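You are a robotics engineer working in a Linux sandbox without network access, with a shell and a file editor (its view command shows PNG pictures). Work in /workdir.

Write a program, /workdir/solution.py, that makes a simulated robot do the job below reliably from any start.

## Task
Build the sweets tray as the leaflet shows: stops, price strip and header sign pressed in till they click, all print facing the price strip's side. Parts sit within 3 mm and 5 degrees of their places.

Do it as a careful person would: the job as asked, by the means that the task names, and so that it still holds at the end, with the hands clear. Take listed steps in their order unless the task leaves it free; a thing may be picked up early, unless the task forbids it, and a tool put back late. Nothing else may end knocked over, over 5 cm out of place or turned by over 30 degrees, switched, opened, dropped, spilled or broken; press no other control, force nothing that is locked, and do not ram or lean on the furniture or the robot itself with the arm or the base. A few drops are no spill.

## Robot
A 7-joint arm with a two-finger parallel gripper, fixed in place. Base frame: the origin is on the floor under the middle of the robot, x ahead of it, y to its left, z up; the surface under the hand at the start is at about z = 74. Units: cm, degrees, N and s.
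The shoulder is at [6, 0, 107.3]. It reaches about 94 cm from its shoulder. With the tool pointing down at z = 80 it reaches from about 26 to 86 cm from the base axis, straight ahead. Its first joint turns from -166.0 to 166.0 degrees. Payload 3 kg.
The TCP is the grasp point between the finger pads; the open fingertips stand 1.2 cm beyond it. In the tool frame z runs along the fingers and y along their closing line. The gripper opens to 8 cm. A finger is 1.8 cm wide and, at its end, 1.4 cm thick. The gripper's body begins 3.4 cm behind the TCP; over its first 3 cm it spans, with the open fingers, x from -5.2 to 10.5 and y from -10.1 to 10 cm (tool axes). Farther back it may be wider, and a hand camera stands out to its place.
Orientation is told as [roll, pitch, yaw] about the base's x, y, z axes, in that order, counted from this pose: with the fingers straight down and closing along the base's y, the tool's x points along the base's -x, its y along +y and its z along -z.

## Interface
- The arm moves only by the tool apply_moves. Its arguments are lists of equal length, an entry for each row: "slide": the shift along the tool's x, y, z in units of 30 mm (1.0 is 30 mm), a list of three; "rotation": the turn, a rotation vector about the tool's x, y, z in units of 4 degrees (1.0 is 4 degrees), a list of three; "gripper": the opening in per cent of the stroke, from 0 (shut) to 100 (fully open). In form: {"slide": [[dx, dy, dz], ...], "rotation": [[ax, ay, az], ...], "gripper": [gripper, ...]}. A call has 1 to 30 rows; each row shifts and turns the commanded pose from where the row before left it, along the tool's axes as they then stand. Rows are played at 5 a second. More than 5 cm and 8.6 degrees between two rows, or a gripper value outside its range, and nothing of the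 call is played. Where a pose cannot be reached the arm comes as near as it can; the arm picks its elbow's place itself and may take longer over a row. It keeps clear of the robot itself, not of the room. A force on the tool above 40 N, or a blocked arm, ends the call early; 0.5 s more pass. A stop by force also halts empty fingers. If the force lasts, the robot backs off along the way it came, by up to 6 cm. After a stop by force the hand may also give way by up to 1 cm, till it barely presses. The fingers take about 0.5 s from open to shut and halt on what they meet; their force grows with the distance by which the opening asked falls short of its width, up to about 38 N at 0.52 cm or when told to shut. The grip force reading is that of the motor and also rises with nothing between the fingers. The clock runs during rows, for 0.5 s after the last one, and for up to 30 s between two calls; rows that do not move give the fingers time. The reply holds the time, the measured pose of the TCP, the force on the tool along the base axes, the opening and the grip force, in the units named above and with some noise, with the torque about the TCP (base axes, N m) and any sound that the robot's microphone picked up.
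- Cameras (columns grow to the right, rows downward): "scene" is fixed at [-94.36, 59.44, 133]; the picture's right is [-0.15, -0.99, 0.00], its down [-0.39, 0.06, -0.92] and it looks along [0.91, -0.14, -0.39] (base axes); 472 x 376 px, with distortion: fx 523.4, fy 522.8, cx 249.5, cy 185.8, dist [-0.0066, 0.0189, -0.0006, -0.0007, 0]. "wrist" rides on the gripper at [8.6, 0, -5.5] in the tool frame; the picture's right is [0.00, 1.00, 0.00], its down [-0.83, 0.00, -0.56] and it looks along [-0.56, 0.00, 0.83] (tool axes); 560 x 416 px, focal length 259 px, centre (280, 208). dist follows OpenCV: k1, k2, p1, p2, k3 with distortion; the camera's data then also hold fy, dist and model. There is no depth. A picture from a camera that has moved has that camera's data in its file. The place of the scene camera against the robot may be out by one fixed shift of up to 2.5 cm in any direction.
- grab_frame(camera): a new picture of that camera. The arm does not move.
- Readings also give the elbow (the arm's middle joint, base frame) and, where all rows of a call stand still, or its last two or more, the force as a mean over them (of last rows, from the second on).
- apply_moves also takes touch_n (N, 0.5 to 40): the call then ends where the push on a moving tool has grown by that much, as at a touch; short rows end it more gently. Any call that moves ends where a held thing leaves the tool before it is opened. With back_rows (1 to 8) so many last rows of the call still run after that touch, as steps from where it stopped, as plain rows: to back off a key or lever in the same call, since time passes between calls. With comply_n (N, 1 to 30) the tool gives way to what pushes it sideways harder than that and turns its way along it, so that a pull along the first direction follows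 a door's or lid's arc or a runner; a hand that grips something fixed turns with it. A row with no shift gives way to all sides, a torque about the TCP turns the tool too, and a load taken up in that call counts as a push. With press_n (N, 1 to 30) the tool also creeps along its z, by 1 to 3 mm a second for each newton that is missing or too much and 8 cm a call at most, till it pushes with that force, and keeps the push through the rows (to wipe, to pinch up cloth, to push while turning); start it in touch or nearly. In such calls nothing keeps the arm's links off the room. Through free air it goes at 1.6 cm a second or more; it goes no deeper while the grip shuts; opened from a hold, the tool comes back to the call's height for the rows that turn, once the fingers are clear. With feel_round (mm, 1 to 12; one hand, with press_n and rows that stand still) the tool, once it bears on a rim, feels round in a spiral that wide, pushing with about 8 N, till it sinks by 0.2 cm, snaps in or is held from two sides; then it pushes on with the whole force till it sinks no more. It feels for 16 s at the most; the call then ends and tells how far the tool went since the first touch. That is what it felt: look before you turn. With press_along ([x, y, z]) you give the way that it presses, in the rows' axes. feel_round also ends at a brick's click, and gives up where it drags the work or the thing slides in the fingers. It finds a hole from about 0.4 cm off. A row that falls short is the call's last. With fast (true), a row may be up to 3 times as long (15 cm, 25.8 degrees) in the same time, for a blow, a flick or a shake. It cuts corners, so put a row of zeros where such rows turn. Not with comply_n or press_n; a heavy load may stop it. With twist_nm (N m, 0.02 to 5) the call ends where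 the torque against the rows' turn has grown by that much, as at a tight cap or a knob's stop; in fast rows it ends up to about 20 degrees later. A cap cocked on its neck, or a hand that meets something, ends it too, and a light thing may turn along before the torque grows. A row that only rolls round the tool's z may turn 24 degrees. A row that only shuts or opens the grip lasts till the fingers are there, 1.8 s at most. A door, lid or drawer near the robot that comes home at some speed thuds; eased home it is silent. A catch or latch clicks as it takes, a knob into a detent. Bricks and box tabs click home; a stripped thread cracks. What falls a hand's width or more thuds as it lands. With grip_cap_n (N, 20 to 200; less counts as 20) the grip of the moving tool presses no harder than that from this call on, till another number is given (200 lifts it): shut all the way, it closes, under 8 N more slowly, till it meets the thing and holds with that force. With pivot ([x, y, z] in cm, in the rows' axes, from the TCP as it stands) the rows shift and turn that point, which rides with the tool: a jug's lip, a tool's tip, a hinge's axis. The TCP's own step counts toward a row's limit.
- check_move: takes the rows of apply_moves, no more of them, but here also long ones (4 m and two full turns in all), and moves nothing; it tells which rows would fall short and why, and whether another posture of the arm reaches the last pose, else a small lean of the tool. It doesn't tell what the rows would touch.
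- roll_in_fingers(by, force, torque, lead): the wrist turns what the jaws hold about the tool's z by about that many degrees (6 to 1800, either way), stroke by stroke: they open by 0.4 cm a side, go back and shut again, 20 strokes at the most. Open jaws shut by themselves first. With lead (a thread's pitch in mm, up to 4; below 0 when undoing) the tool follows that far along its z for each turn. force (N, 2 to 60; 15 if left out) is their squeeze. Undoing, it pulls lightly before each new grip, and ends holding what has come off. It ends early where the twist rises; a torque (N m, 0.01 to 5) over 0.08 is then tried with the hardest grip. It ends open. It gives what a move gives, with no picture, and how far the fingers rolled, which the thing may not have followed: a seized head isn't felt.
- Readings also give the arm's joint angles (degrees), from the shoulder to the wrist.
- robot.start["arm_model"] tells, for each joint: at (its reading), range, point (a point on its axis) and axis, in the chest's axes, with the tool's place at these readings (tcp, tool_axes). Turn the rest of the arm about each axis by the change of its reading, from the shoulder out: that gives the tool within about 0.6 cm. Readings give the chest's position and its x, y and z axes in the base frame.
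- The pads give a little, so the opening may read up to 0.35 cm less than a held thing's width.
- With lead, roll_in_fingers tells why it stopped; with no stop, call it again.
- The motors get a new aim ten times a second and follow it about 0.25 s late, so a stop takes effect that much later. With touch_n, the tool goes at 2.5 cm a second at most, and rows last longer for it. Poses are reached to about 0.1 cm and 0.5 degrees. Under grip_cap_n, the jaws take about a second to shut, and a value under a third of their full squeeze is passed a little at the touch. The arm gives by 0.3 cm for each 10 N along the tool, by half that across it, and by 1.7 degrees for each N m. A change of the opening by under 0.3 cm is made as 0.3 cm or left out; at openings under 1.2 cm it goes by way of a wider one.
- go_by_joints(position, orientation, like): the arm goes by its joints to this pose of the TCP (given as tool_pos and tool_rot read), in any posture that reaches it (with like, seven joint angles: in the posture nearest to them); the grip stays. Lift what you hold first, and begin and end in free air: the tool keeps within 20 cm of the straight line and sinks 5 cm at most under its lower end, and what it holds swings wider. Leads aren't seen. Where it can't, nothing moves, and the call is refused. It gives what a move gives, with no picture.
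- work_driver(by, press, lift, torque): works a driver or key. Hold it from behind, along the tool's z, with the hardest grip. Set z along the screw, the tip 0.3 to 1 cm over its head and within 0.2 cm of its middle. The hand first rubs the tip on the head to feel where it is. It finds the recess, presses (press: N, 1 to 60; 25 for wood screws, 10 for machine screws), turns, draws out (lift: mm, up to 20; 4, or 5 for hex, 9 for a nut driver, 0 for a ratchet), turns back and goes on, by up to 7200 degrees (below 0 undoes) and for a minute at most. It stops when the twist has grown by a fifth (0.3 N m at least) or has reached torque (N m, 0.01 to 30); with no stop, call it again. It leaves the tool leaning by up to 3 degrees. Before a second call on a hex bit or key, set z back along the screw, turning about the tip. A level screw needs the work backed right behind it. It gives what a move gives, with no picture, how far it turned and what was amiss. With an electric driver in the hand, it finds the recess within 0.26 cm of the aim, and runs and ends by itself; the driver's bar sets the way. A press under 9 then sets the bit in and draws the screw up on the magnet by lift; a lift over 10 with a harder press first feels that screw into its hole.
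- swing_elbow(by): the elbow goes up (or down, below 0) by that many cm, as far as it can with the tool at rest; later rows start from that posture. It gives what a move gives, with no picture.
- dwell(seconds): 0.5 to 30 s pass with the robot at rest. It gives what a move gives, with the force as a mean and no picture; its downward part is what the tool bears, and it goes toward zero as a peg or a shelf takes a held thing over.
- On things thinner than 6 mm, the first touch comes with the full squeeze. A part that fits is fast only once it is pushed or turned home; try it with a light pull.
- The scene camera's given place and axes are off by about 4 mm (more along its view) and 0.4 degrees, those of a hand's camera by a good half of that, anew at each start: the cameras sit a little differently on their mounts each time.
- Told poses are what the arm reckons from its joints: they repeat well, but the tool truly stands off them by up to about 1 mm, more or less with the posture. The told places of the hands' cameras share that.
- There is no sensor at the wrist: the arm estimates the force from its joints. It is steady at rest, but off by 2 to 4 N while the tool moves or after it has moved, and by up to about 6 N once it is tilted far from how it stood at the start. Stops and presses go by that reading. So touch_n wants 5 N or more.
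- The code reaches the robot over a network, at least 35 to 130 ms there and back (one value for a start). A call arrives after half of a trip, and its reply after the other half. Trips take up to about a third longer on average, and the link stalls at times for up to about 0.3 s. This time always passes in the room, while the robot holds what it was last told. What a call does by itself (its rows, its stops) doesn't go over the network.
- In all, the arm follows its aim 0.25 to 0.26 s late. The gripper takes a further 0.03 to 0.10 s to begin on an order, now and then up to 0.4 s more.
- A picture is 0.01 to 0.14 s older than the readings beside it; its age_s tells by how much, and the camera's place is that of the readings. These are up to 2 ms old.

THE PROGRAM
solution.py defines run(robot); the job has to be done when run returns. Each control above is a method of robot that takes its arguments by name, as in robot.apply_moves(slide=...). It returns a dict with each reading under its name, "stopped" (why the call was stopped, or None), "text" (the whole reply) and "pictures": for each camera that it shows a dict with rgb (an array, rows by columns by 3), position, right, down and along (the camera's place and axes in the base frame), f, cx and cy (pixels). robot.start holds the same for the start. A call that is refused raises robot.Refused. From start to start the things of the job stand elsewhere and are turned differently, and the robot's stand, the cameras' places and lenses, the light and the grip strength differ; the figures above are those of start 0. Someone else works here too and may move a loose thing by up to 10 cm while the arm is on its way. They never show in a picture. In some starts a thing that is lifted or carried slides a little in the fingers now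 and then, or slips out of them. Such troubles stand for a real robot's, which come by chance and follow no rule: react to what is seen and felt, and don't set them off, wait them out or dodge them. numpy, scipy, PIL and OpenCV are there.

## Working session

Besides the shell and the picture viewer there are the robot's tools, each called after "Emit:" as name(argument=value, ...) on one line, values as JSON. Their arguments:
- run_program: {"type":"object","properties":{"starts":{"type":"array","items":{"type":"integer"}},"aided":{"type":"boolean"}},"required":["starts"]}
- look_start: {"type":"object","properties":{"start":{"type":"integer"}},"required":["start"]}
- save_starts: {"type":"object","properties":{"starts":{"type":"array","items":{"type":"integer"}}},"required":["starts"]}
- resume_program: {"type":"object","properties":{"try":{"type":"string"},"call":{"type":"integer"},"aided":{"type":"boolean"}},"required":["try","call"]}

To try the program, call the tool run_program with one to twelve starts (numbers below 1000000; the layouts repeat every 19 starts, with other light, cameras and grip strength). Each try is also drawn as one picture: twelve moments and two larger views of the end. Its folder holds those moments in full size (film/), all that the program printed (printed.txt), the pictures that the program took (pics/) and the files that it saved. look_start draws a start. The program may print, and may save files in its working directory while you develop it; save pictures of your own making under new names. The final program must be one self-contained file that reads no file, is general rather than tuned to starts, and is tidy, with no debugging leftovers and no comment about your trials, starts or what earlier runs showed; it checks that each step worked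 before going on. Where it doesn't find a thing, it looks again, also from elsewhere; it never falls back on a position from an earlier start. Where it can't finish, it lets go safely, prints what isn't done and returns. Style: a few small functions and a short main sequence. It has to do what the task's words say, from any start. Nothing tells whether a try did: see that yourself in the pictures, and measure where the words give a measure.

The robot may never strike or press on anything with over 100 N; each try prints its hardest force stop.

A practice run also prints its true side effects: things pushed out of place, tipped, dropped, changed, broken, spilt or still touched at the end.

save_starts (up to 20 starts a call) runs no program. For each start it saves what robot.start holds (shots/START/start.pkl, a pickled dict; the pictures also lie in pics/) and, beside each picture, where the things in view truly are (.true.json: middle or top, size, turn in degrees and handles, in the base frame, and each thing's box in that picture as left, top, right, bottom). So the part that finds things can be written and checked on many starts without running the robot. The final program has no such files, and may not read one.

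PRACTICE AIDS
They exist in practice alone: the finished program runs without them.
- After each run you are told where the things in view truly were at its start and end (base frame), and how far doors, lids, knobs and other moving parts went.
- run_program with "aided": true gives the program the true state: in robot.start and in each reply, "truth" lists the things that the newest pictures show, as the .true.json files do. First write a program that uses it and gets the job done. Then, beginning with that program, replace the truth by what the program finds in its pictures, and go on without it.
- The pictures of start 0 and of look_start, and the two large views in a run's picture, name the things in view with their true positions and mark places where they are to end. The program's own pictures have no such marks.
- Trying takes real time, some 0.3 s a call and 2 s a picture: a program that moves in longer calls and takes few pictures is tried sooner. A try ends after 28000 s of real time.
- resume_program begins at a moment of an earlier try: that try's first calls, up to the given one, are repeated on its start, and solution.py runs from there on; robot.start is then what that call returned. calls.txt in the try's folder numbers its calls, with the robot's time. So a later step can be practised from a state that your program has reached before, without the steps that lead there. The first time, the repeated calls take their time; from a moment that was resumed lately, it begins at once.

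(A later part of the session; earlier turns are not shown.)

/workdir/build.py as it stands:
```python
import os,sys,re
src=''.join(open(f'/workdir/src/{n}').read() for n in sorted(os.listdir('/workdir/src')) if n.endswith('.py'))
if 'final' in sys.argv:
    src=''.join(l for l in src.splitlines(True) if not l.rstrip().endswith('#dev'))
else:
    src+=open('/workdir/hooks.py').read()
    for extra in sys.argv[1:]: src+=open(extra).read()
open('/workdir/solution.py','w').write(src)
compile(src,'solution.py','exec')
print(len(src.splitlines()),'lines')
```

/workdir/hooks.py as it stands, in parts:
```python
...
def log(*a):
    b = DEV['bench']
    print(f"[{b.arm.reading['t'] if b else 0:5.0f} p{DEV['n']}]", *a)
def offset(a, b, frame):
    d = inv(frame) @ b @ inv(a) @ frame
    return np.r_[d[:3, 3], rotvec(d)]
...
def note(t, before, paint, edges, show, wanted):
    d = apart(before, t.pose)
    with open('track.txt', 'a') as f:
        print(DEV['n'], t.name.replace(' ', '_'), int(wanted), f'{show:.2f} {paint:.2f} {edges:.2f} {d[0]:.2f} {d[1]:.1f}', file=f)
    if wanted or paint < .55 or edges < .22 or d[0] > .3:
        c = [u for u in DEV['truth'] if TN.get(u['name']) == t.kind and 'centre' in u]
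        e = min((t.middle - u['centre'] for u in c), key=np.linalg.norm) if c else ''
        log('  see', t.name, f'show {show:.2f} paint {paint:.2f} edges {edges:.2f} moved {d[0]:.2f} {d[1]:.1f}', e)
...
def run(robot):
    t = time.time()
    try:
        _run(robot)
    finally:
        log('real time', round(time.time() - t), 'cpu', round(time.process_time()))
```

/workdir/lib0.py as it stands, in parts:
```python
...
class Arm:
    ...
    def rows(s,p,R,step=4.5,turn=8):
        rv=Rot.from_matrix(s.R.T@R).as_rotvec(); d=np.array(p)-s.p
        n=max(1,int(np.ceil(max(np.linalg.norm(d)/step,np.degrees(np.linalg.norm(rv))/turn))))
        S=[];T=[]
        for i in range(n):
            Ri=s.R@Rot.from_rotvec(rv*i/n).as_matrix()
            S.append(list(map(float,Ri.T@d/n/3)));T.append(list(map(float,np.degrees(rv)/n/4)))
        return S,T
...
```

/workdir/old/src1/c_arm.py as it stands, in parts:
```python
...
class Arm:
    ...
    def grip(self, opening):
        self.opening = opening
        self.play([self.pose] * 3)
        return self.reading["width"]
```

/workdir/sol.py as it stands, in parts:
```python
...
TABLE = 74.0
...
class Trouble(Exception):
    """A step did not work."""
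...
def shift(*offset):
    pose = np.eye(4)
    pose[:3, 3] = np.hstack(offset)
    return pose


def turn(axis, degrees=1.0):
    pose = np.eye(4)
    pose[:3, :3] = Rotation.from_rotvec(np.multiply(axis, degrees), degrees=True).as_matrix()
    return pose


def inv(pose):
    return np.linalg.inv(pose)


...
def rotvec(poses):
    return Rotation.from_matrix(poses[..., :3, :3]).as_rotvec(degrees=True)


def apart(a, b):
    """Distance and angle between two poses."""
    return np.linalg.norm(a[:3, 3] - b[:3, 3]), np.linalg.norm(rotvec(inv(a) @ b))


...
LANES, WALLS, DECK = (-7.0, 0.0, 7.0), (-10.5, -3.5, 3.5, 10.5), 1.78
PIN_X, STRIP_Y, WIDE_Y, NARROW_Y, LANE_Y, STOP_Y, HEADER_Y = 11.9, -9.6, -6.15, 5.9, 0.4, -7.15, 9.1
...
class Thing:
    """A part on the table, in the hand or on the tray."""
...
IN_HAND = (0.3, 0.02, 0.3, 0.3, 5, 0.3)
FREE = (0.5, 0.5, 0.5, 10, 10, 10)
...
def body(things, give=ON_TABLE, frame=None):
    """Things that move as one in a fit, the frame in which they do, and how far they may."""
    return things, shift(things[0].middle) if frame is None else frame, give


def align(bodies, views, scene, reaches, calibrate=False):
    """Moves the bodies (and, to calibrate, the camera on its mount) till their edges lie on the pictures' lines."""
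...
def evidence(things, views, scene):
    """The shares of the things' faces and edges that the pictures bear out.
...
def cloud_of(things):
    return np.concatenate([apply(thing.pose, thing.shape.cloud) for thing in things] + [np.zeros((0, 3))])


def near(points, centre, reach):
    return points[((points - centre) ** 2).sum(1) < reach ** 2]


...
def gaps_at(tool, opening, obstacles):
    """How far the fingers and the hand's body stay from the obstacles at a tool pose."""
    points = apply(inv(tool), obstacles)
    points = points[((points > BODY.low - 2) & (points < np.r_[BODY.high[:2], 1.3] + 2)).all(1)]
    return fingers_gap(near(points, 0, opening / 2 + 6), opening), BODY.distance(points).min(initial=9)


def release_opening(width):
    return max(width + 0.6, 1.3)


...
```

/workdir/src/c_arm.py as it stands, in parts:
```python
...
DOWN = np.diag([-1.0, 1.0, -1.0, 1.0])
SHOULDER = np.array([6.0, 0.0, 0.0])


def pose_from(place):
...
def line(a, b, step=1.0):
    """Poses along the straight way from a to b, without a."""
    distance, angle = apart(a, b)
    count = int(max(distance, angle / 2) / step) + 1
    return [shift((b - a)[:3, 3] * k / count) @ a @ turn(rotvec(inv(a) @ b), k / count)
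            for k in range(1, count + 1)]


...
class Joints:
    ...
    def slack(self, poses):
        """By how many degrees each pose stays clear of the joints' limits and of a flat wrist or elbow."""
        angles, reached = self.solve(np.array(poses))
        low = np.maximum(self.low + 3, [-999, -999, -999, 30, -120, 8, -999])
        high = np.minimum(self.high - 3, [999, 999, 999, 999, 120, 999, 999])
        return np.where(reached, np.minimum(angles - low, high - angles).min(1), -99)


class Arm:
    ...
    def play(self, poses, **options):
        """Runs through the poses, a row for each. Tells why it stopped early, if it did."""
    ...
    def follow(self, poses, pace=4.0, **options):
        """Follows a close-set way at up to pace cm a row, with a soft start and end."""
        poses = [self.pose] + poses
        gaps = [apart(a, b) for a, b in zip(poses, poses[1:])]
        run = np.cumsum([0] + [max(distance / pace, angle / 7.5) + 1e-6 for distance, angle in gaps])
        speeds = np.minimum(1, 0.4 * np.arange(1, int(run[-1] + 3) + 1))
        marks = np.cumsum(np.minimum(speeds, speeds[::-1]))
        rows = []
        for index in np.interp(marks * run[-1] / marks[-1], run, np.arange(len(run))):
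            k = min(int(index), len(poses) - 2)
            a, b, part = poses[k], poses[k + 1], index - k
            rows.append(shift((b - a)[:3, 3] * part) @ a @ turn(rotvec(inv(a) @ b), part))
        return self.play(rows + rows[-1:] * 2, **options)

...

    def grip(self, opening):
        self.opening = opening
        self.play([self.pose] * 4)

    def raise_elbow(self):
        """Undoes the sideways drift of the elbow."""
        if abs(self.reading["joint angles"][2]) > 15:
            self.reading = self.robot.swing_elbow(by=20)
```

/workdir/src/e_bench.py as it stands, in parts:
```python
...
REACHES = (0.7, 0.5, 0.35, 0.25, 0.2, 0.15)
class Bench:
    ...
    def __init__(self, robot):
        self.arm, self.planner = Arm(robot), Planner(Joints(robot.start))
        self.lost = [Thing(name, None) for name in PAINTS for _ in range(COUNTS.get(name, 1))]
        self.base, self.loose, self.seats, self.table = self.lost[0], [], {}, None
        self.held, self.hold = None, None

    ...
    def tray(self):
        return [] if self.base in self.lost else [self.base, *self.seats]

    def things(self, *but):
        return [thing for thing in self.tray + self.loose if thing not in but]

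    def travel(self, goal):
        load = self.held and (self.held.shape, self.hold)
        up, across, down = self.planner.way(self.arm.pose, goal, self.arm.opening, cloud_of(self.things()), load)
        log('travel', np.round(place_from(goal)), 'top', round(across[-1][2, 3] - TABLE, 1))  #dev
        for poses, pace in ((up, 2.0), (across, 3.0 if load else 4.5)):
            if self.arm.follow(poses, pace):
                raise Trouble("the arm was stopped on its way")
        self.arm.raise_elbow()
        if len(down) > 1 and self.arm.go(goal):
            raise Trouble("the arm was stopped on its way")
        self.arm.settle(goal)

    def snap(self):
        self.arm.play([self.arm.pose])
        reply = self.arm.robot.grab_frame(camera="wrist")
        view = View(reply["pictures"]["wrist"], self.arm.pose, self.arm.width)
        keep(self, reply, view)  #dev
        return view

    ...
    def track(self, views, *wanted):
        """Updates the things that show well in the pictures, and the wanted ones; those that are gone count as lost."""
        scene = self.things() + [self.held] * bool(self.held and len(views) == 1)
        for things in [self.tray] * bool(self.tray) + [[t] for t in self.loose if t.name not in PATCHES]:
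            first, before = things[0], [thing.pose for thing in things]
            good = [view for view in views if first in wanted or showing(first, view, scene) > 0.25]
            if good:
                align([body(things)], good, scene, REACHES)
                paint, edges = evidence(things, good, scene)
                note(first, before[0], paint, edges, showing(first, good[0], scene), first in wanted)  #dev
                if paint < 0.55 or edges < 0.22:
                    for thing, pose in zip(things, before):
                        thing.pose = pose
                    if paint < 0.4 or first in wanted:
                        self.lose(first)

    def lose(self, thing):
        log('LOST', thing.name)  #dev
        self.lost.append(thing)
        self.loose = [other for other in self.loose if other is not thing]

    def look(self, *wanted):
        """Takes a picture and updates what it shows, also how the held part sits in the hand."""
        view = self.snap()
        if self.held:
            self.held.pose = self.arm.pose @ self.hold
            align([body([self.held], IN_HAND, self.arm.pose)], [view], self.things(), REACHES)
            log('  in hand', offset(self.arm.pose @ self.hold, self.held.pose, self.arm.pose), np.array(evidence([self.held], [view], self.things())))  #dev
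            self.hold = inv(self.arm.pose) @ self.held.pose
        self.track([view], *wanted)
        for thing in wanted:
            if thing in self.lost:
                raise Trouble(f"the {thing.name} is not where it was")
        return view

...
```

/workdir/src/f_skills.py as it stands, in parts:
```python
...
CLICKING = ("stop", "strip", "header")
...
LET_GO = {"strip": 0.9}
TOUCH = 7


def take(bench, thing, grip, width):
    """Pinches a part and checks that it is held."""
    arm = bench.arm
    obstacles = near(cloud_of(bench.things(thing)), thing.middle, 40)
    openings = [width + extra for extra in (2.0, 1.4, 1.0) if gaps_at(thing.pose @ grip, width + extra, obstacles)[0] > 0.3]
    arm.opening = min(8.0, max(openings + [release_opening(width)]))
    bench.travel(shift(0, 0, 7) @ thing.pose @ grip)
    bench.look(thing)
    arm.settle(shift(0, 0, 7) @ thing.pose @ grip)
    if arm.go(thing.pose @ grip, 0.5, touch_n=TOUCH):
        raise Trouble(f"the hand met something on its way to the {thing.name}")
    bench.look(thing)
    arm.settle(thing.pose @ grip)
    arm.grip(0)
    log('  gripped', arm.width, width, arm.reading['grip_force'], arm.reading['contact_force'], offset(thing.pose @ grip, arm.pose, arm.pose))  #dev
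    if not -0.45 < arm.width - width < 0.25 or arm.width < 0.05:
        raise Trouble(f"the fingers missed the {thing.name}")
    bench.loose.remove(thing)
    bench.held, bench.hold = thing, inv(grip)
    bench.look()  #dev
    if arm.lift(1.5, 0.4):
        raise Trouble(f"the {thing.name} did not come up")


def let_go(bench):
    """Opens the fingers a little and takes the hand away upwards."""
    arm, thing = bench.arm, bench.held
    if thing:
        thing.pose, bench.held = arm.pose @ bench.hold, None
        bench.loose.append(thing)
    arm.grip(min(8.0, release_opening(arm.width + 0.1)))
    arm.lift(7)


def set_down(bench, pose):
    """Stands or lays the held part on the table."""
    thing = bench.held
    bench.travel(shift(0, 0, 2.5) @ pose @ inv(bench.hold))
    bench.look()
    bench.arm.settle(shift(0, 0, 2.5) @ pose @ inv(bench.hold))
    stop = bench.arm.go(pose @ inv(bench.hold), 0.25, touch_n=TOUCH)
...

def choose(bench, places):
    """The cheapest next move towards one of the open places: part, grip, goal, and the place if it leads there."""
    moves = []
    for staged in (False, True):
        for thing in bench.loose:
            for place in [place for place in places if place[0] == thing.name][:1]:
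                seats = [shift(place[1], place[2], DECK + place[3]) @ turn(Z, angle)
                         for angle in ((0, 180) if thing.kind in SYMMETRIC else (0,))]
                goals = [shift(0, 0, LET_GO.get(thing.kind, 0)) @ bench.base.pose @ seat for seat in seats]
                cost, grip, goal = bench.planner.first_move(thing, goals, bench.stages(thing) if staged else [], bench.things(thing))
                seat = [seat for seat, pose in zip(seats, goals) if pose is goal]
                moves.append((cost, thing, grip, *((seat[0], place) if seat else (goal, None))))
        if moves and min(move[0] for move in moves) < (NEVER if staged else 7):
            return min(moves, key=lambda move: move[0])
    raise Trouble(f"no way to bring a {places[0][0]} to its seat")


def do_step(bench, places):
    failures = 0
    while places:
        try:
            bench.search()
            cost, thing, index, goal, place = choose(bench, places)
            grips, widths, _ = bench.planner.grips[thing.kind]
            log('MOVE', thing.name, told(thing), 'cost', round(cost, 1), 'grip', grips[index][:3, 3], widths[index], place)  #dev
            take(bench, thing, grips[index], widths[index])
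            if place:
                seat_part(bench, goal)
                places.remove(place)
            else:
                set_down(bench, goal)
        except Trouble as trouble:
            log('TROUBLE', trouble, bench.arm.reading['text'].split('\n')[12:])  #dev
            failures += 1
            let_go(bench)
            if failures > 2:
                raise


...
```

```bash
cd /workdir; python - <<'EOF'
p='src/c_arm.py'; s=open(p).read()
a=s.index('        return self.play(rows + rows[-1:] * 2, **options)'); b=s.index('    def grip(self')
s=s[:a]+'''        return self.play(rows + rows[-1:], **options)

    def go(self, goal, pace=2.0, **options):
        return self.follow(line(self.pose, goal), pace, **options)

    def lift(self, height, pace=2.0, **options):
        return self.go(shift(0, 0, height) @ self.pose, pace, **options)

    def lower(self, goal, pace=0.5):
        """Gets exactly above the goal, then feels its way down. Tells whether it met something."""
        above = shift(0, 0, (self.pose - goal)[2, 3]) @ goal
        first = line(self.pose, above, 0.5)
        return bool(self.play(first + [above] + line(above, goal, pace) + [goal], touch_n=TOUCH))

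'''+s[b:]
s=s.replace("SHOULDER = np.array([6.0, 0.0, 0.0])\n","SHOULDER = np.array([6.0, 0.0, 0.0])\nTOUCH = 7\n")
s=s.replace("self.play([self.pose] * 4)","self.play([self.pose] * 3)")
open(p,'w').write(s)

p='src/e_bench.py'; s=open(p).read()
a=s.index("        for poses, pace in ((up, 2.0)"); b=s.index("        reply = self.arm.robot.grab_frame")
s=s[:a]+'''        for poses, pace in ((up, 2.5), (across, 3.5 if load else 4.8), (down, 2.5)):
            if np.greater(apart(self.arm.pose, poses[-1]), (0.5, 1.5)).any() and self.arm.follow(poses, pace):
                raise Trouble("the arm was stopped on its way")
        self.arm.raise_elbow()
        if np.greater(apart(self.arm.pose, goal), (1.0, 3)).any():
            raise Trouble("the arm did not get to its pose")

    def snap(self):
'''+s[b:]
s=s.replace('''                if paint < 0.55 or edges < 0.22:
                    for thing, pose in zip(things, before):
                        thing.pose = pose
                    if paint < 0.4 or first in wanted:
''','''                if paint + edges < 1.0 or edges < 0.35:
                    for thing, pose in zip(things, before):
                        thing.pose = pose
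                    if paint + edges < 0.75 or first in wanted:
''')
a=s.index("        if self.held:\n            self.held.pose"); b=s.index("        self.track([view], *wanted)")
s=s[:a]+'''        if self.held:
            self.watch_load(view)
'''+s[b:]
s=s.replace('''    def look(self, *wanted):''','''    def watch_load(self, view):
        """Fits the held part anew if the picture shows that it has slid in the fingers."""
        tool, scene = self.arm.pose, self.things()
        self.held.pose = tool @ self.hold
        slid = Thing(self.held.name, self.held.pose)
        align([body([slid], IN_HAND, tool)], [view], scene, REACHES)
        before, after = (evidence([thing], [view], scene)[1] for thing in (self.held, slid))
        log('  in hand', offset(self.held.pose, slid.pose, tool), np.array([before, after]), 'SLID' * bool(after > before + 0.2), 'w', self.arm.width)  #dev
        if after > before + 0.2:
            self.held.pose, self.hold = slid.pose, inv(tool) @ slid.pose

    def look(self, *wanted):''')
open(p,'w').write(s)

p='src/f_skills.py'; s=open(p).read()
a=s.index("TOUCH = 7\n"); b=s.index("def choose(")
s=s[:a]+'''

def take(bench, thing, grip, width):
    """Pinches a part, checks that it is held, and lifts it."""
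    arm = bench.arm
    obstacles = near(cloud_of(bench.things(thing)), thing.middle, 40)
    openings = [width + extra for extra in (2.0, 1.4, 1.0) if gaps_at(thing.pose @ grip, width + extra, obstacles)[0] > 0.3]
    arm.opening = min(8.0, max(openings + [release_opening(width)]))
    bench.travel(shift(0, 0, 7) @ thing.pose @ grip)
    bench.look(thing)
    if arm.lower(thing.pose @ grip):
        raise Trouble(f"the hand met something on its way to the {thing.name}")
    bench.look(thing)
    if apart(arm.pose, thing.pose @ grip)[0] > 0.25:
        raise Trouble(f"the {thing.name} has shifted")
    arm.grip(0)
    log('  gripped', arm.width, width, arm.reading['grip_force'], arm.reading['contact_force'], offset(thing.pose @ grip, arm.pose, arm.pose))  #dev
    if not max(0.1, width - 0.45) < arm.width < width + 0.25:
        raise Trouble(f"the fingers missed the {thing.name}")
    miss = inv(arm.pose) @ thing.pose @ grip
    bench.loose.remove(thing)
    bench.held, bench.hold = thing, shift(miss[:3, 3] * [1, 0, 1]) @ turn(Y, rotvec(miss)[1]) @ inv(grip)
    bench.origin = thing.pose
    if arm.lift(1.5, 0.6):
        raise Trouble(f"the {thing.name} did not come up")


def let_go(bench):
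    """Opens the fingers a little and takes the hand away upwards."""
    arm = bench.arm
    bench.held = None
    arm.grip(min(8.0, release_opening(arm.width + 0.1)))
    arm.lift(7)


def set_down(bench, pose):
    """Stands or lays the held part on the table."""
    thing = bench.held
    bench.travel(shift(0, 0, 2.5) @ pose @ inv(bench.hold))
    bench.look()
    stop = bench.arm.lower(pose @ inv(bench.hold), 0.3)
    log('  set down', stop, bench.arm.reading['contact_force'], (bench.arm.pose @ bench.hold - pose)[2, 3].round(2))  #dev
    let_go(bench)
    thing.pose = pose
    bench.loose.append(thing)
    bench.look(thing)


def press(arm):
    """Pushes straight down, harder the second time, till there is a click."""
    clicks = arm.clicks
    for force in (22, 34):
        if arm.clicks == clicks:
            z = arm.pose[2, 3]  #dev
            arm.lift(-0.4 - 0.03 * force, 0.1, touch_n=force)
            log('  press', force, round(arm.pose[2, 3] - z, 2), arm.reading['contact_force'], arm.reading['text'].split('\\n')[12:])  #dev
    return arm.clicks > clicks


def insert(bench, seat):
    """Lowers the held part into its seat on the tray."""
    arm, thing = bench.arm, bench.held

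    def above(height):
        return shift(0, 0, height) @ bench.base.pose @ seat @ inv(bench.hold)

    bench.travel(above(max(3.5, cloud_of(bench.tray)[:, 2].max() + 1.5 - TABLE - seat[2, 3])))
    bench.look(bench.base)
    if arm.lower(above(2.1)):
        raise Trouble(f"the {thing.name} met something above its seat")
    for nudge in ([0, 0], [0, 0], [0.1, 0.1], [-0.1, -0.1]):
        bench.look(bench.base)
        clicks = arm.clicks
        stop = arm.lower(shift(bench.base.pose[:3, :2] @ nudge) @ above(LET_GO.get(thing.kind, -0.05)), 0.2)
        left = (arm.pose - above(LET_GO.get(thing.kind, 0)))[2, 3]
        log('  inserted', nudge, 'left', round(left, 2), bool(stop), arm.reading['contact_force'], arm.reading['text'].split('\\n')[12:])  #dev
        if arm.width < 0.1:
            raise Trouble(f"the {thing.name} slipped out")
        if left < (0.75 if thing.kind in CLICKING else 0.2):
            return arm.clicks > clicks
        arm.go(above(2.1), 0.6)
    raise Trouble(f"the {thing.name} does not go into its seat")


def press_strip(bench):
    """Presses the strip home with the shut fingertips."""
    arm = bench.arm
    arm.opening = 0
    for x in (0, -10, 10):
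        pose = bench.base.pose @ shift(x, STRIP_Y, DECK + 1.78 + 1.22)
        pose = max((pose @ turn(Z, spin) @ DOWN for spin in (90, -90)), key=lambda p: bench.planner.joints.slack([p])[0])
        bench.travel(shift(0, 0, 5) @ pose)
        bench.look()
        clicks = arm.clicks
        arm.lower(pose, 0.3)
        log('  strip top', round((arm.pose - pose)[2, 3], 2), arm.reading['text'].split('\\n')[12:])  #dev
        done = arm.clicks > clicks or press(arm)
        arm.lift(6)
        if done:
            return True
    return False


def seat_part(bench, seat):
    arm, thing = bench.arm, bench.held
    clicked = insert(bench, seat)
    if thing.kind in ("stop", "header") and not clicked:
        clicked = press(arm)
    let_go(bench)
    bench.seats[thing] = seat
    thing.pose = bench.base.pose @ seat
    view = bench.look()
    probe = Thing(thing.name, thing.pose)
    before = np.array(evidence([probe], [view], bench.things(thing)))
    align([body([probe], FREE)], [view], bench.things(thing), REACHES)
    log('  seated', offset(thing.pose, probe.pose, thing.pose), before, np.array(evidence([probe], [view], bench.things(thing))), 'clicked', clicked)  #dev
    if thing.kind == "strip":
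        press_strip(bench)


def recover(bench):
    """Frees the hand after a step that failed: a part that is still held goes back to where it came from."""
    thing = bench.held
    if thing and bench.arm.width > 0.1:
        try:
            return set_down(bench, bench.origin)
        except Trouble:
            pass
    if bench.held:
        thing.pose = bench.arm.pose @ bench.hold
        bench.lose(thing)
    let_go(bench)


'''+s[b:]
s=s.replace('''            failures += 1
            let_go(bench)
            if failures > 2:''','''            failures += 1
            recover(bench)
            if failures > 3:''')
open(p,'w').write(s)
p='src/e_bench.py'; s=open(p).read()
s=s.replace("self.held, self.hold = None, None","self.held = self.hold = self.origin = None")
open(p,'w').write(s)
p='hooks.py'; s=open(p).read()
s=s.replace("""*a)
def offset""","""*[[x[:60] for x in v if not x.startswith('chest')] if isinstance(v, list) and v and isinstance(v[0], str) else v for v in a])
def offset""").replace("if wanted or paint < .55 or edges < .22 or d[0] > .3:","if wanted or paint + edges < 1.1 or edges < .4 or d[0] > .3:")
s=s.replace("        log('real time', round(time.time() - t), 'cpu', round(time.process_time()))","        log('real time', round(time.time() - t), 'cpu', round(time.process_time()))\n        for _ in range(30): print(' ' * 99)")
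open(p,'w').write(s)
EOF
python build.py
```

```text
1238 lines
```

Emit:
run_program(starts=[2,7,8,9,12,16], aided=true)

```text
start 2: the program ran to its end; ended at 1219 s after 628 calls; force stops 0; side effects: none; picture: runs/011_start2/film.png
truly, at the start (base frame, cm): display tray base middle [50.8, 36.6, 75.5], turned -45.0 degrees; narrow notched rail middle [39.4, 24.9, 74.8], turned -45.0 degrees; wide notched rail middle [35.2, 20.8, 74.8], turned -46.0 degrees; lane divider middle [31.6, 69.5, 77.1], turned -20.0 degrees; lane divider middle [39.3, 54.0, 77.1], turned -30.0 degrees; lane divider middle [24.2, 51.4, 77.1], turned 118.0 degrees; lane divider middle [20.2, 60.6, 77.1], turned 167.0 degrees; spring pusher middle [56.5, 14.7, 76.9], turned -29.0 degrees; price tag middle [59.1, 2.9, 75.8], turned 58.0 degrees; spring pusher middle [67.6, 14.5, 76.9], turned -49.0 degrees; price tag middle [65.8, 2.5, 75.8], turned -146.0 degrees; spring pusher middle [76.3, 8.7, 76.9], turned -66.0 degrees; price tag middle [47.9, 8.5, 75.8], turned -178.0 degrees; front stop middle [33.3, 45.1, 74.5], turned 48.0 degrees; front stop middle [26.8, 38.7, 74.5], turned 57.0 degrees; front stop middle [13.9, 42.6, 74.5], turned 147.0 degrees
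truly, at the end (base frame, cm): display tray base middle [50.8, 36.7, 75.5], turned -45.0 degrees; narrow notched rail middle [54.9, 40.9, 76.6], turned 135.0 degrees; wide notched rail middle [46.4, 32.4, 76.6], turned -45.0 degrees; lane divider middle [48.6, 39.4, 78.9], turned 135.0 degrees; lane divider middle [58.4, 29.6, 78.9], turned 135.0 degrees; lane divider middle [43.6, 44.4, 78.9], turned -45.0 degrees; lane divider middle [53.6, 34.5, 78.9], turned -45.0 degrees; spring pusher middle [46.1, 41.9, 78.7], turned -45.0 degrees; price tag middle [59.2, 0.6, 74.6], turned 2.0 degrees; spring pusher middle [56.0, 32.0, 78.7], turned -45.0 degrees; price tag middle [61.5, 4.5, 74.6], turned 157.0 degrees; spring pusher middle [51.1, 37.1, 78.7], turned -45.0 degrees; price tag middle [48.9, 24.9, 78.4], turned -45.0 degrees; front stop middle [40.8, 36.6, 78.6], turned -45.0 degrees; front stop middle [45.7, 31.7, 78.6], turned -45.0 degrees; front stop middle [50.7, 26.7, 78.6], turned -45.0 degrees

start 7: the program ran to its end; ended at 500 s after 272 calls; force stops 0; side effects: none; picture: runs/011_start7/film.png
truly, at the start (base frame, cm): display tray base middle [54.3, 47.3, 75.5], turned -45.0 degrees; narrow notched rail middle [43.4, 37.1, 74.8], turned -41.0 degrees; wide notched rail middle [51.7, 20.0, 74.8], turned -48.0 degrees; lane divider middle [38.8, 58.7, 77.1], turned -28.0 degrees; lane divider middle [25.6, 57.5, 77.1], turned -131.0 degrees; lane divider middle [32.7, 76.8, 77.1], turned -49.0 degrees; lane divider middle [26.4, 85.3, 77.1], turned 131.0 degrees; spring pusher middle [62.5, 24.6, 76.9], turned -44.0 degrees; price tag middle [75.1, 3.2, 75.8], turned 89.0 degrees; spring pusher middle [68.1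, 20.9, 76.9], turned -47.0 degrees; price tag middle [84.3, 8.7, 75.8], turned 87.0 degrees; spring pusher middle [70.9, 14.0, 76.9], turned -50.0 degrees; price tag middle [81.6, 18.6, 75.8], turned 150.0 degrees; front stop middle [27.3, 40.6, 74.5], turned 110.0 degrees; front stop middle [21.7, 50.8, 76.3], turned 137.0 degrees; front stop middle [45.8, 77.1, 74.5], turned 176.0 degrees
truly, at the end (base frame, cm): display tray base middle [54.3, 47.3, 75.5], turned -45.0 degrees; narrow notched rail middle [58.4, 51.5, 76.6], turned -45.0 degrees; wide notched rail middle [50.0, 43.0, 76.6], turned -45.0 degrees; lane divider middle [52.1, 50.1, 78.9], turned -45.0 degrees; lane divider middle [47.1, 55.0, 78.9], turned 135.0 degrees; lane divider middle [57.1, 45.1, 78.9], turned -45.0 degrees; lane divider middle [61.9, 40.2, 78.9], turned -45.0 degrees; spring pusher middle [54.5, 47.6, 78.7], turned -45.0 degrees; price tag middle [75.1, 3.2, 75.8], turned 89.0 degrees; spring pusher middle [59.5, 42.7, 78.7], turned -45.0 degrees; price tag middle [84.3, 8.7, 75.8], turned 87.0 degrees; spring pusher middle [49.6, 52.5, 78.7], turned -45.0 degrees; price tag middle [81.6, 18.6, 75.8], turned 150.0 degrees; front stop middle [49.3, 42.3, 78.6], turned -45.0 degrees; front stop middle [44.3, 47.2, 78.6], turned 135.0 degrees; front stop middle [45.8, 77.1, 74.5], turned 176.0 degrees

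start 8: the program ran to its end; ended at 1025 s after 539 calls; force stops 1, the hardest at 40 N; side effects: none; picture: runs/011_start8/film.png
truly, at the start (base frame, cm): display tray base middle [47.2, 40.2, 75.5], turned -45.0 degrees; narrow notched rail middle [35.4, 29.2, 74.8], turned -47.0 degrees; wide notched rail middle [30.5, 26.1, 74.8], turned -47.0 degrees; lane divider middle [26.8, 50.1, 77.1], turned -76.0 degrees; lane divider middle [6.6, 47.2, 77.1], turned 56.0 degrees; lane divider middle [15.3, 78.4, 77.1], turned 54.0 degrees; lane divider middle [15.3, 62.5, 77.1], turned 47.0 degrees; spring pusher middle [84.5, 4.9, 76.9], turned 39.0 degrees; price tag middle [58.6, 10.6, 75.8], turned -174.0 degrees; spring pusher middle [68.3, 24.3, 76.9], turned 81.0 degrees; price tag middle [65.2, 13.5, 75.8], turned 163.0 degrees; spring pusher middle [73.9, -4.4, 76.9], turned 107.0 degrees; price tag middle [73.1, 7.5, 75.8], turned 54.0 degrees; front stop middle [10.8, 57.7, 74.5], turned -83.0 degrees; front stop middle [31.4, 72.8, 74.5], turned 59.0 degrees; front stop middle [15.0, 37.4, 74.5], turned 10.0 degrees
truly, at the end (base frame, cm): display tray base middle [47.2, 40.2, 75.5], turned -45.0 degrees; narrow notched rail middle [51.5, 44.4, 76.6], turned -45.0 degrees; wide notched rail middle [43.0, 35.8, 76.6], turned -45.0 degrees; lane divider middle [50.0, 38.0, 78.9], turned 135.0 degrees; lane divider middle [55.1, 33.1, 78.9], turned 135.0 degrees; lane divider middle [40.1, 47.9, 78.9], turned -45.0 degrees; lane divider middle [45.0, 42.9, 78.9], turned -45.0 degrees; spring pusher middle [42.6, 45.4, 78.7], turned -45.0 degrees; price tag middle [35.5, 38.4, 78.4], turned -44.0 degrees; spring pusher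 middle [52.5, 35.6, 78.7], turned -45.0 degrees; price tag middle [40.5, 33.4, 78.4], turned -45.0 degrees; spring pusher middle [47.6, 40.5, 78.7], turned -45.0 degrees; price tag middle [45.4, 28.5, 78.4], turned -45.0 degrees; front stop middle [42.3, 35.1, 78.6], turned 135.0 degrees; front stop middle [37.3, 40.1, 78.6], turned -45.0 degrees; front stop middle [47.2, 30.2, 78.6], turned -45.0 degrees

start 9: the program ran to its end; ended at 556 s after 289 calls; force stops 0; side effects: none; picture: runs/011_start9/film.png
truly, at the start (base frame, cm): display tray base middle [50.8, 36.6, 75.5], turned -45.0 degrees; narrow notched rail middle [40.8, 25.9, 74.8], turned -47.0 degrees; wide notched rail middle [37.1, 18.7, 74.8], turned -44.0 degrees; lane divider middle [33.7, 51.6, 77.1], turned -37.0 degrees; lane divider middle [38.4, 47.4, 77.1], turned -44.0 degrees; lane divider middle [25.9, 69.7, 77.1], turned -41.0 degrees; lane divider middle [22.5, 52.4, 77.1], turned 104.0 degrees; spring pusher middle [75.4, -8.7, 76.9], turned 104.0 degrees; price tag middle [59.3, 10.4, 75.8], turned 138.0 degrees; spring pusher middle [65.3, 16.7, 76.9], turned -42.0 degrees; price tag middle [54.4, 15.0, 75.8], turned -166.0 degrees; spring pusher middle [75.1, 4.8, 76.9], turned -45.0 degrees; price tag middle [62.7, 5.7, 75.8], turned 10.0 degrees; front stop middle [45.0, 59.8, 74.5], turned 132.0 degrees; front stop middle [31.3, 61.9, 74.5], turned 108.0 degrees; front stop middle [18.5, 33.8, 74.5], turned 154.0 degrees
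truly, at the end (base frame, cm): display tray base middle [50.8, 36.6, 75.5], turned -45.0 degrees; narrow notched rail middle [54.9, 40.8, 76.6], turned -45.0 degrees; wide notched rail middle [46.5, 32.2, 76.6], turned -45.0 degrees; lane divider middle [53.5, 34.4, 78.9], turned 135.0 degrees; lane divider middle [43.6, 44.3, 78.9], turned -45.0 degrees; lane divider middle [48.5, 39.3, 78.9], turned -45.0 degrees; spring pusher middle [51.1, 36.9, 78.7], turned -45.0 degrees; price tag middle [59.3, 10.4, 75.8], turned 138.0 degrees; price tag middle [54.4, 15.0, 75.8], turned -166.0 degrees; spring pusher middle [46.1, 41.9, 78.7], turned -45.0 degrees; price tag middle [62.7, 5.7, 75.8], turned 10.0 degrees; front stop middle [45.0, 59.8, 74.5], turned 132.0 degrees; front stop middle [18.5, 33.8, 74.5], turned 154.0 degrees; price strip middle [15.3, 45.6, 74.9], turned -44.0 degrees

start 12: the program ran to its end; ended at 902 s after 461 calls; force stops 0; side effects: none; picture: runs/011_start12/film.png
truly, at the start (base frame, cm): display tray base middle [71.8, -10.0, 75.5], turned -90.0 degrees; narrow notched rail middle [56.8, -10.0, 74.8], turned -90.0 degrees; wide notched rail middle [50.7, -9.5, 74.8], turned -94.0 degrees; lane divider middle [56.9, 23.2, 77.1], turned -4.0 degrees; lane divider middle [76.3, 10.8, 77.1], turned -94.0 degrees; lane divider middle [48.6, 13.8, 77.1], turned -174.0 degrees; lane divider middle [75.7, 30.7, 77.1], turned 122.0 degrees; spring pusher middle [64.0, -36.6, 76.9], turned -90.0 degrees; price tag middle [75.4, -30.6, 75.8], turned -106.0 degrees; spring pusher middle [67.2, -51.2, 76.9], turned 94.0 degrees; price tag middle [64.8, -28.2, 75.8], turned -18.0 degrees; spring pusher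 middle [53.1, -50.0, 76.9], turned -144.0 degrees; price tag middle [50.6, -27.2, 75.8], turned 98.0 degrees; front stop middle [68.4, 41.1, 74.5], turned -101.0 degrees; front stop middle [79.6, 18.7, 74.5], turned -77.0 degrees; front stop middle [65.9, 19.9, 74.5], turned 103.0 degrees
truly, at the end (base frame, cm): display tray base middle [71.8, -10.0, 75.5], turned -90.0 degrees; narrow notched rail middle [77.8, -10.0, 76.6], turned -90.0 degrees; wide notched rail middle [65.7, -10.1, 76.6], turned -90.0 degrees; lane divider middle [72.3, -6.5, 78.9], turned 90.0 degrees; lane divider middle [72.2, -13.5, 78.9], turned 90.0 degrees; lane divider middle [72.2, -20.5, 78.9], turned 90.0 degrees; lane divider middle [72.2, 0.5, 78.9], turned -90.0 degrees; spring pusher middle [72.2, -17.0, 78.7], turned -90.0 degrees; price tag middle [62.2, -3.0, 78.4], turned -90.0 degrees; spring pusher middle [72.2, -3.0, 78.7], turned -90.0 degrees; price tag middle [62.2, -10.0, 78.4], turned -90.0 degrees; spring pusher middle [72.2, -10.0, 78.7], turned -90.0 degrees; price tag middle [62.3, -17.0, 78.4], turned -90.0 degrees; front stop middle [64.7, -3.1, 78.6], turned -90.0 degrees; front stop middle [64.7, -17.1, 78.6], turned 90.0 degrees; front stop middle [64.7, -10.1, 78.6], turned -90.0 degrees

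start 16: the program ran to its end; ended at 124 s after 65 calls; force stops 0; side effects: none; picture: runs/011_start16/film.png
truly, at the start (base frame, cm): display tray base middle [54.3, 33.1, 75.5], turned -45.0 degrees; narrow notched rail middle [43.1, 23.6, 74.8], turned -45.0 degrees; wide notched rail middle [39.0, 17.6, 74.8], turned -49.0 degrees; lane divider middle [43.2, 53.6, 77.1], turned 27.0 degrees; lane divider middle [59.7, 49.5, 77.1], turned -140.0 degrees; lane divider middle [28.4, 51.1, 77.1], turned -16.0 degrees; lane divider middle [31.8, 75.8, 77.1], turned 143.0 degrees; spring pusher middle [63.1, 14.1, 76.9], turned -24.0 degrees; price tag middle [65.1, 6.6, 75.8], turned 33.0 degrees; spring pusher middle [86.7, 7.0, 76.9], turned 31.0 degrees; price tag middle [62.5, -3.8, 75.8], turned 177.0 degrees; spring pusher middle [77.7, -1.3, 76.9], turned -42.0 degrees; price tag middle [77.2, 12.2, 75.8], turned -131.0 degrees; front stop middle [15.0, 59.5, 74.5], turned 41.0 degrees; front stop middle [32.4, 38.3, 74.5], turned 173.0 degrees; front stop middle [42.6, 72.7, 74.5], turned 160.0 degrees
truly, at the end (base frame, cm): display tray base middle [54.3, 33.1, 75.5], turned -45.0 degrees; narrow notched rail middle [43.2, 23.7, 74.8], turned -45.0 degrees; wide notched rail middle [41.1, 21.6, 75.6], turned -45.0 degrees; lane divider middle [43.2, 53.6, 77.1], turned 27.0 degrees; lane divider middle [59.7, 49.5, 77.1], turned -140.0 degrees; lane divider middle [28.4, 51.1, 77.1], turned -16.0 degrees; lane divider middle [31.8, 75.8, 77.1], turned 143.0 degrees; spring pusher middle [63.1, 14.1, 76.9], turned -24.0 degrees; price tag middle [65.1, 6.6, 75.8], turned 33.0 degrees; spring pusher middle [86.7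, 7.0, 76.9], turned 31.0 degrees; price tag middle [62.5, -3.8, 75.8], turned 177.0 degrees; spring pusher middle [77.7, -1.3, 76.9], turned -42.0 degrees; price tag middle [77.2, 12.2, 75.8], turned -131.0 degrees; front stop middle [15.0, 59.5, 74.5], turned 41.0 degrees; front stop middle [32.4, 38.3, 74.5], turned 173.0 degrees; front stop middle [42.6, 72.7, 74.5], turned 160.0 degrees
```

```bash
cd /workdir; for s in 2 7 8 9 12 16; do echo == $s; grep -E 'TROUBLE|LOST|SLID|Not fin|real time|press |strip top' runs/011_start$s/printed.txt | cut -c1-190; done
```

```text
== 2
[  130 p24]   in hand [ 0.08 -0.02  0.08  0.08 -0.29  0.14] [0.44 0.97] SLID w 1.92
[  214 p39]   in hand [-0.07  0.07 -0.05 -0.06 -0.39  0.52] [0.54 0.94] SLID w 2.36
[  217 p40]   in hand [ 0.07 -0.    0.02 -0.01 -0.11 -0.14] [0.7  0.97] SLID w 2.36
[  260 p45]   in hand [ 0.15  0.05 -0.19 -0.04 -1.39  0.04] [0.69 0.9 ] SLID w 0.25
[  284 p48] TROUBLE the divider does not go into its seat []
[  332 p54]   in hand [ 0.09  0.07 -0.19 -0.04 -1.14  0.19] [0.53 0.91] SLID w 0.25
[  355 p57] TROUBLE the divider does not go into its seat []
[  401 p63]   in hand [ 0.19  0.04 -0.18 -0.11 -1.38 -0.04] [0.61 0.87] SLID w 0.25
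[  424 p66] TROUBLE the divider does not go into its seat []
[  465 p71]   in hand [ 0.18  0.05 -0.06 -0.16 -0.33  0.09] [0.34 0.76] SLID w 0.25
[  509 p77]   in hand [ 0.14  0.06 -0.2  -0.2  -0.51 -0.04] [0.63 0.89] SLID w 0.25
[  550 p82]   in hand [ 0.14  0.06 -0.19 -0.17 -0.49 -0.02] [0.64 0.91] SLID w 0.25
[  691 p100]   press 22 -0.12 [1.5, -0.5, 0.5] ['heard: snap', 'stopped in row 12: the force on the tool changed by as much ']
[  695 p100]   press 34 -0.02 [-0.1, -0.4, 0.0] ['stopped in row 17: the force on the tool changed by as much ']
[  746 p108]   in hand [-0.21  0.01  0.11 -0.03  4.57 -0.04] [0.36 0.91] SLID w 4.9
[  783 p113]   press 22 -0.12 [0.2, -1.0, 0.1] ['heard: snap', 'stopped in row 12: the force on the tool changed by as much ']
[  786 p113]   press 34 -0.01 [-0.4, 0.1, -0.7] ['stopped in row 14: the force on the tool changed by as much ']
[  838 p121]   in hand [ 0.1   0.03 -0.14 -0.15  0.66 -0.01] [0.69 0.91] SLID w 4.87
[  876 p126]   press 22 -0.04 [0.1, 0.7, 2.1] ['stopped in row 13: the force on the tool changed by as much ']
[  880 p126]   press 34 -0.09 [-7.5, -6.0, 30.9] ['heard: snap']
[  908 p130]   in hand [ 0.1  -0.02 -0.01  0.04 -0.12 -0.04] [0.71 0.99] SLID w 2.17
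[  936 p133]   strip top 0.19 ['stopped in row 20: the force on the tool changed by as much ']
[  939 p133]   press 22 0.01 [0.5, -0.4, 1.1] ['stopped in row 11: the force on the tool changed by as much ']
[  944 p133]   press 34 -0.13 [0.0, -0.7, 1.3] ['heard: snap', 'stopped in row 17: the force on the tool changed by as much ']
[  956 p134]   strip top 0.1 []
[  959 p134]   press 22 -0.03 [-7.0, -8.5, 25.9] ['stopped in row 11: the force on the tool changed by as much ']
[  962 p134]   press 34 0.01 [-0.3, -0.9, 2.7] ['stopped in row 16: the force on the tool changed by as much ']
[  978 p135]   strip top 0.04 []
[  981 p135]   press 22 0.02 [0.8, 0.8, 1.2] ['stopped in row 11: the force on the tool changed by as much ']
[  985 p135]   press 34 -0.02 [-2.4, -1.1, 5.0] ['stopped in row 16: the force on the tool changed by as much ']
[ 1032 p142] TROUBLE the green tag does not go into its seat []
[ 1088 p151] TROUBLE the green tag does not go into its seat []
[ 1120 p156]   in hand [-1.13 -0.01  0.71  0.17 26.87  0.04] [0.23 0.59] SLID w 4.53
[ 1147 p160] TROUBLE the green tag does not go into its seat []
[ 1152 p160] LOST green tag
[ 1174 p164] LOST yellow tag
[ 1213 p169] TROUBLE no way to bring a yellow tag to its seat []
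Not finished: no way to bring a yellow tag to its seat
[ 1219 p169] real time 1842 cpu 85
== 7
[   96 p19]   in hand [-0.    0.07 -0.03 -0.15 -0.05 -0.16] [0.68 0.97] SLID w 4.06
[  164 p30]   in hand [-0.04  0.05 -0.04 -0.07 -0.07  0.03] [0.67 0.89] SLID w 0.58
[  189 p35]   in hand [ 0.01  0.05  0.03 -0.12 -0.01  0.09] [0.64 0.86] SLID w 0.58
[  215 p40]   in hand [-0.09  0.05 -0.02 -0.07 -0.26  0.05] [0.63 0.87] SLID w 0.58
[  340 p59]   in hand [-0.14  0.05  0.04  0.09  0.02  0.17] [0.48 0.82] SLID w 0.26
[  378 p65]   press 22 -0.1 [-1.3, -3.1, -1.3] ['heard: snap', 'stopped in row 13: the force on the tool changed by as much ']
[  382 p65]   press 34 0.0 [-8.5, -11.4, 26.4] []
[  406 p69]   in hand [-0.11  0.02  0.03 -0.18 -0.89 -0.2 ] [0.71 0.94] SLID w 4.93
[  439 p73]   in hand [ 0.17 -0.01 -0.01  0.1   0.59  0.01] [0.52 0.99] SLID w 4.86
[  470 p78]   in hand [ 0.08  0.06  0.02 -0.19  0.16  0.33] [0.63 0.91] SLID w 0.35
[  476 p78]   press 22 -0.12 [-0.4, -3.7, 2.4] ['heard: snap', 'stopped in row 13: the force on the tool changed by as much ']
[  480 p78]   press 34 0.0 [-8.8, -12.1, 30.0] []
[  485 p79] TROUBLE no way to bring a stop to its seat []
[  488 p79] TROUBLE no way to bring a stop to its seat []
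[  492 p79] TROUBLE no way to bring a stop to its seat []
[  496 p79] TROUBLE no way to bring a stop to its seat []
Not finished: no way to bring a stop to its seat
[  500 p79] real time 798 cpu 46
== 8
[   94 p19]   in hand [ 0.01 -0.07 -0.    0.07 -0.03 -0.15] [0.6  0.88] SLID w 4.07
[  125 p24]   in hand [-0.14  0.06  0.08 -0.19 -0.59 -0.19] [0.56 0.92] SLID w 1.91
[  145 p28] TROUBLE the narrow rail does not go into its seat []
[  173 p33]   in hand [-0.1   0.05  0.08 -0.17 -0.74  0.24] [0.73 0.94] SLID w 1.91
[  270 p49]   in hand [-0.05  0.05  0.02 -0.18 -0.26  0.1 ] [0.58 0.83] SLID w 0.58
[  300 p53]   in hand [ 0.02 -0.01 -0.17  0.15 -1.62  0.07] [0.49 0.73] SLID w 0.25
[  326 p57] TROUBLE the divider does not go into its seat []
[  334 p58]   in hand [ 0.02 -0.05  0.07 -0.08  0.71 -0.17] [0.59 0.84] SLID w 0.25
[  390 p67]   in hand [ 0.03 -0.03 -0.12  0.25 -1.54 -0.06] [0.5  0.73] SLID w 0.25
[  424 p72]   in hand [-0.09 -0.03 -0.05  0.26 -0.48 -0.05] [0.47 0.76] SLID w 0.25
[  490 p82]   in hand [ 0.13  0.01  0.03  0.06  2.71 -0.08] [0.55 0.86] SLID w 4.9
[  528 p87]   press 22 -0.12 [-0.1, -0.2, 0.3] ['heard: snap', 'stopped in row 10: the force on the tool changed by as much ']
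[  532 p87]   press 34 -0.01 [-0.6, -0.8, -0.2] ['stopped in row 16: the force on the tool changed by as much ']
[  586 p95]   in hand [ 0.26 -0.01 -0.06  0.2   2.44 -0.12] [0.46 0.85] SLID w 4.9
[  637 p103]   press 22 -0.14 [-0.8, -1.4, 1.3] ['heard: snap', 'stopped in row 13: the force on the tool changed by as much ']
[  641 p103]   press 34 -0.01 [0.6, -0.9, 0.3] ['stopped in row 17: the force on the tool changed by as much ']
[  733 p117]   press 22 -0.12 [0.0, -2.5, 0.2] ['heard: snap', 'stopped in row 12: the force on the tool changed by as much ']
[  737 p117]   press 34 -0.02 [-1.3, -2.0, 2.0] ['stopped in row 17: the force on the tool changed by as much ']
[  762 p121]   in hand [-0.06  0.03  0.01 -0.09 -0.12  0.29] [0.75 0.98] SLID w 2.2
[  790 p124]   strip top 0.13 ['stopped in row 20: the force on the tool changed by as much ']
[  793 p124]   press 22 0.03 [1.2, -1.2, 0.0] ['stopped in row 11: the force on the tool changed by as much ']
[  796 p124]   press 34 -0.11 [0.1, -1.1, 1.2] ['heard: snap', 'stopped in row 13: the force on the tool changed by as much ']
[  809 p125]   strip top 0.07 []
[  812 p125]   press 22 -0.01 [0.9, -0.2, -1.9] ['stopped in row 12: the force on the tool changed by as much ']
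[  816 p125]   press 34 -0.02 [-1.0, -1.4, 0.5] ['stopped in row 16: the force on the tool changed by as much ']
[  828 p126]   strip top -0.01 ['stopped in row 20: the force on the tool changed by as much ']
[  831 p126]   press 22 0.01 [0.1, 0.2, -0.7] ['stopped in row 11: the force on the tool changed by as much ']
[  835 p126]   press 34 -0.03 [-5.2, -5.5, 13.2] ['stopped in row 15: the force on the tool changed by as much ']
[  870 p129]   in hand [ 0.07  0.01  0.06 -0.11 -0.05  0.01] [0.54 0.97] SLID w 4.54
[  999 p150]   press 22 -0.2 [-6.2, -4.8, 16.2] ['heard: snap']
[ 1002 p150]   press 34 0.0 [-4.4, -4.4, 1.9] ['stops so far: 1, the hardest at 40 N', 'stopped in row 14: the force on the tool passed its limit at']
[ 1025 p155] real time 1460 cpu 68
== 9
[  187 p34]   in hand [-0.08 -0.03 -0.    0.1  -0.19  0.09] [0.67 0.89] SLID w 0.56
[  213 p39]   in hand [-0.08 -0.05 -0.05  0.04 -0.67 -0.03] [0.55 0.94] SLID w 2.33
[  381 p63] TROUBLE the stop has shifted []
[  442 p71]   in hand [ 0.06  0.   -0.2   0.01 -1.74 -0.02] [0.51 0.86] SLID w 0.35
[  449 p71]   press 22 -0.19 [-1.3, 1.8, 3.9] ['heard: snap', 'stopped in row 12: the force on the tool changed by as much ']
[  452 p71]   press 34 -0.01 [-4.3, 1.1, 5.4] ['stopped in row 15: the force on the tool changed by as much ']
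[  475 p74] LOST stop
[  475 p74] TROUBLE the stop is not where it was []
[  514 p80] LOST stop
[  514 p80] TROUBLE the stop is not where it was []
[  553 p86] LOST stop
[  553 p86] TROUBLE the stop is not where it was []
Not finished: the stop is not where it was
[  556 p86] real time 808 cpu 59
== 12
[   94 p20]   in hand [-0.01  0.06 -0.   -0.12 -0.15 -0.02] [0.7  0.98] SLID w 4.06
[  152 p29]   in hand [ 0.15 -0.04 -0.04  0.1   0.29  0.13] [0.45 0.86] SLID w 0.55
[  171 p33] TROUBLE the pusher has shifted []
[  197 p37]   in hand [ 0.13 -0.04 -0.02  0.14 -0.16  0.17] [0.63 0.84] SLID w 0.55
[  267 p47]   in hand [ 0.1   0.02 -0.04  0.1  -0.22  0.25] [0.56 0.82] SLID w 0.26
[  330 p56]   in hand [ 0.15  0.05 -0.01 -0.04 -0.48  0.35] [0.5  0.83] SLID w 0.26
[  364 p62]   in hand [ 0.16  0.03 -0.07 -0.   -0.74  0.21] [0.5  0.82] SLID w 0.26
[  426 p70]   in hand [ 0.12 -0.05 -0.07  0.04  0.25 -0.22] [0.68 0.91] SLID w 0.35
[  436 p71]   press 22 -0.12 [-1.7, -2.1, 5.6] ['heard: snap', 'stopped in row 14: the force on the tool changed by as much ']
[  441 p71]   press 34 -0.01 [-6.0, 0.0, 10.2] ['stopped in row 18: the force on the tool changed by as much ']
[  536 p84]   press 22 -0.13 [-1.0, -0.6, 0.4] ['heard: snap', 'stopped in row 14: the force on the tool changed by as much ']
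[  540 p84]   press 34 -0.01 [-12.8, 0.3, 30.5] []
[  563 p87] LOST stop
[  563 p87] TROUBLE the stop is not where it was []
[  614 p94]   in hand [ 0.27 -0.03 -0.03  0.19  0.78 -0.08] [0.34 0.95] SLID w 4.87
[  654 p99]   press 22 -0.1 [1.0, 0.3, 0.2] ['heard: snap', 'stopped in row 12: the force on the tool changed by as much ']
[  658 p99]   press 34 0.0 [-9.8, 1.7, 30.0] []
[  688 p103]   in hand [ 0.12 -0.02 -0.02  0.06 -0.05 -0.28] [0.63 0.99] SLID w 2.17
[  710 p106]   strip top 0.12 ['stopped in row 20: the force on the tool changed by as much ']
[  713 p106]   press 22 0.0 [1.7, -0.4, 1.2] ['stopped in row 13: the force on the tool changed by as much ']
[  717 p106]   press 34 -0.12 [1.6, -0.9, 3.3] ['heard: snap', 'stopped in row 15: the force on the tool changed by as much ']
[  728 p107]   strip top 0.12 []
[  732 p107]   press 22 -0.08 [0.2, 2.2, 2.3] ['stopped in row 13: the force on the tool changed by as much ']
[  736 p107]   press 34 -0.01 [-4.8, 3.3, 8.0] ['stopped in row 18: the force on the tool changed by as much ']
[  748 p108]   strip top 0.08 []
[  751 p108]   press 22 -0.07 [0.9, -1.5, 3.8] ['stopped in row 14: the force on the tool changed by as much ']
[  755 p108]   press 34 -0.02 [-11.2, 2.5, 33.5] []
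[  844 p121]   in hand [ 0.09 -0.05 -0.02 -0.01 -0.   -0.18] [0.71 0.93] SLID w 1.16
[  888 p127] TROUBLE no way to bring a header to its seat []
[  892 p127] TROUBLE no way to bring a header to its seat []
[  895 p127] TROUBLE no way to bring a header to its seat []
[  899 p127] TROUBLE no way to bring a header to its seat []
Not finished: no way to bring a header to its seat
[  902 p127] real time 1296 cpu 66
== 16
[   87 p18] TROUBLE the arm was stopped on its way ['stopped in row 8: the held thing left the tool; the commande']
[   87 p18] LOST wide rail
[  108 p22] TROUBLE no way to bring a wide rail to its seat []
[  116 p22] TROUBLE no way to bring a wide rail to its seat []
[  120 p22] TROUBLE no way to bring a wide rail to its seat []
Not finished: no way to bring a wide rail to its seat
[  124 p22] real time 159 cpu 30
```

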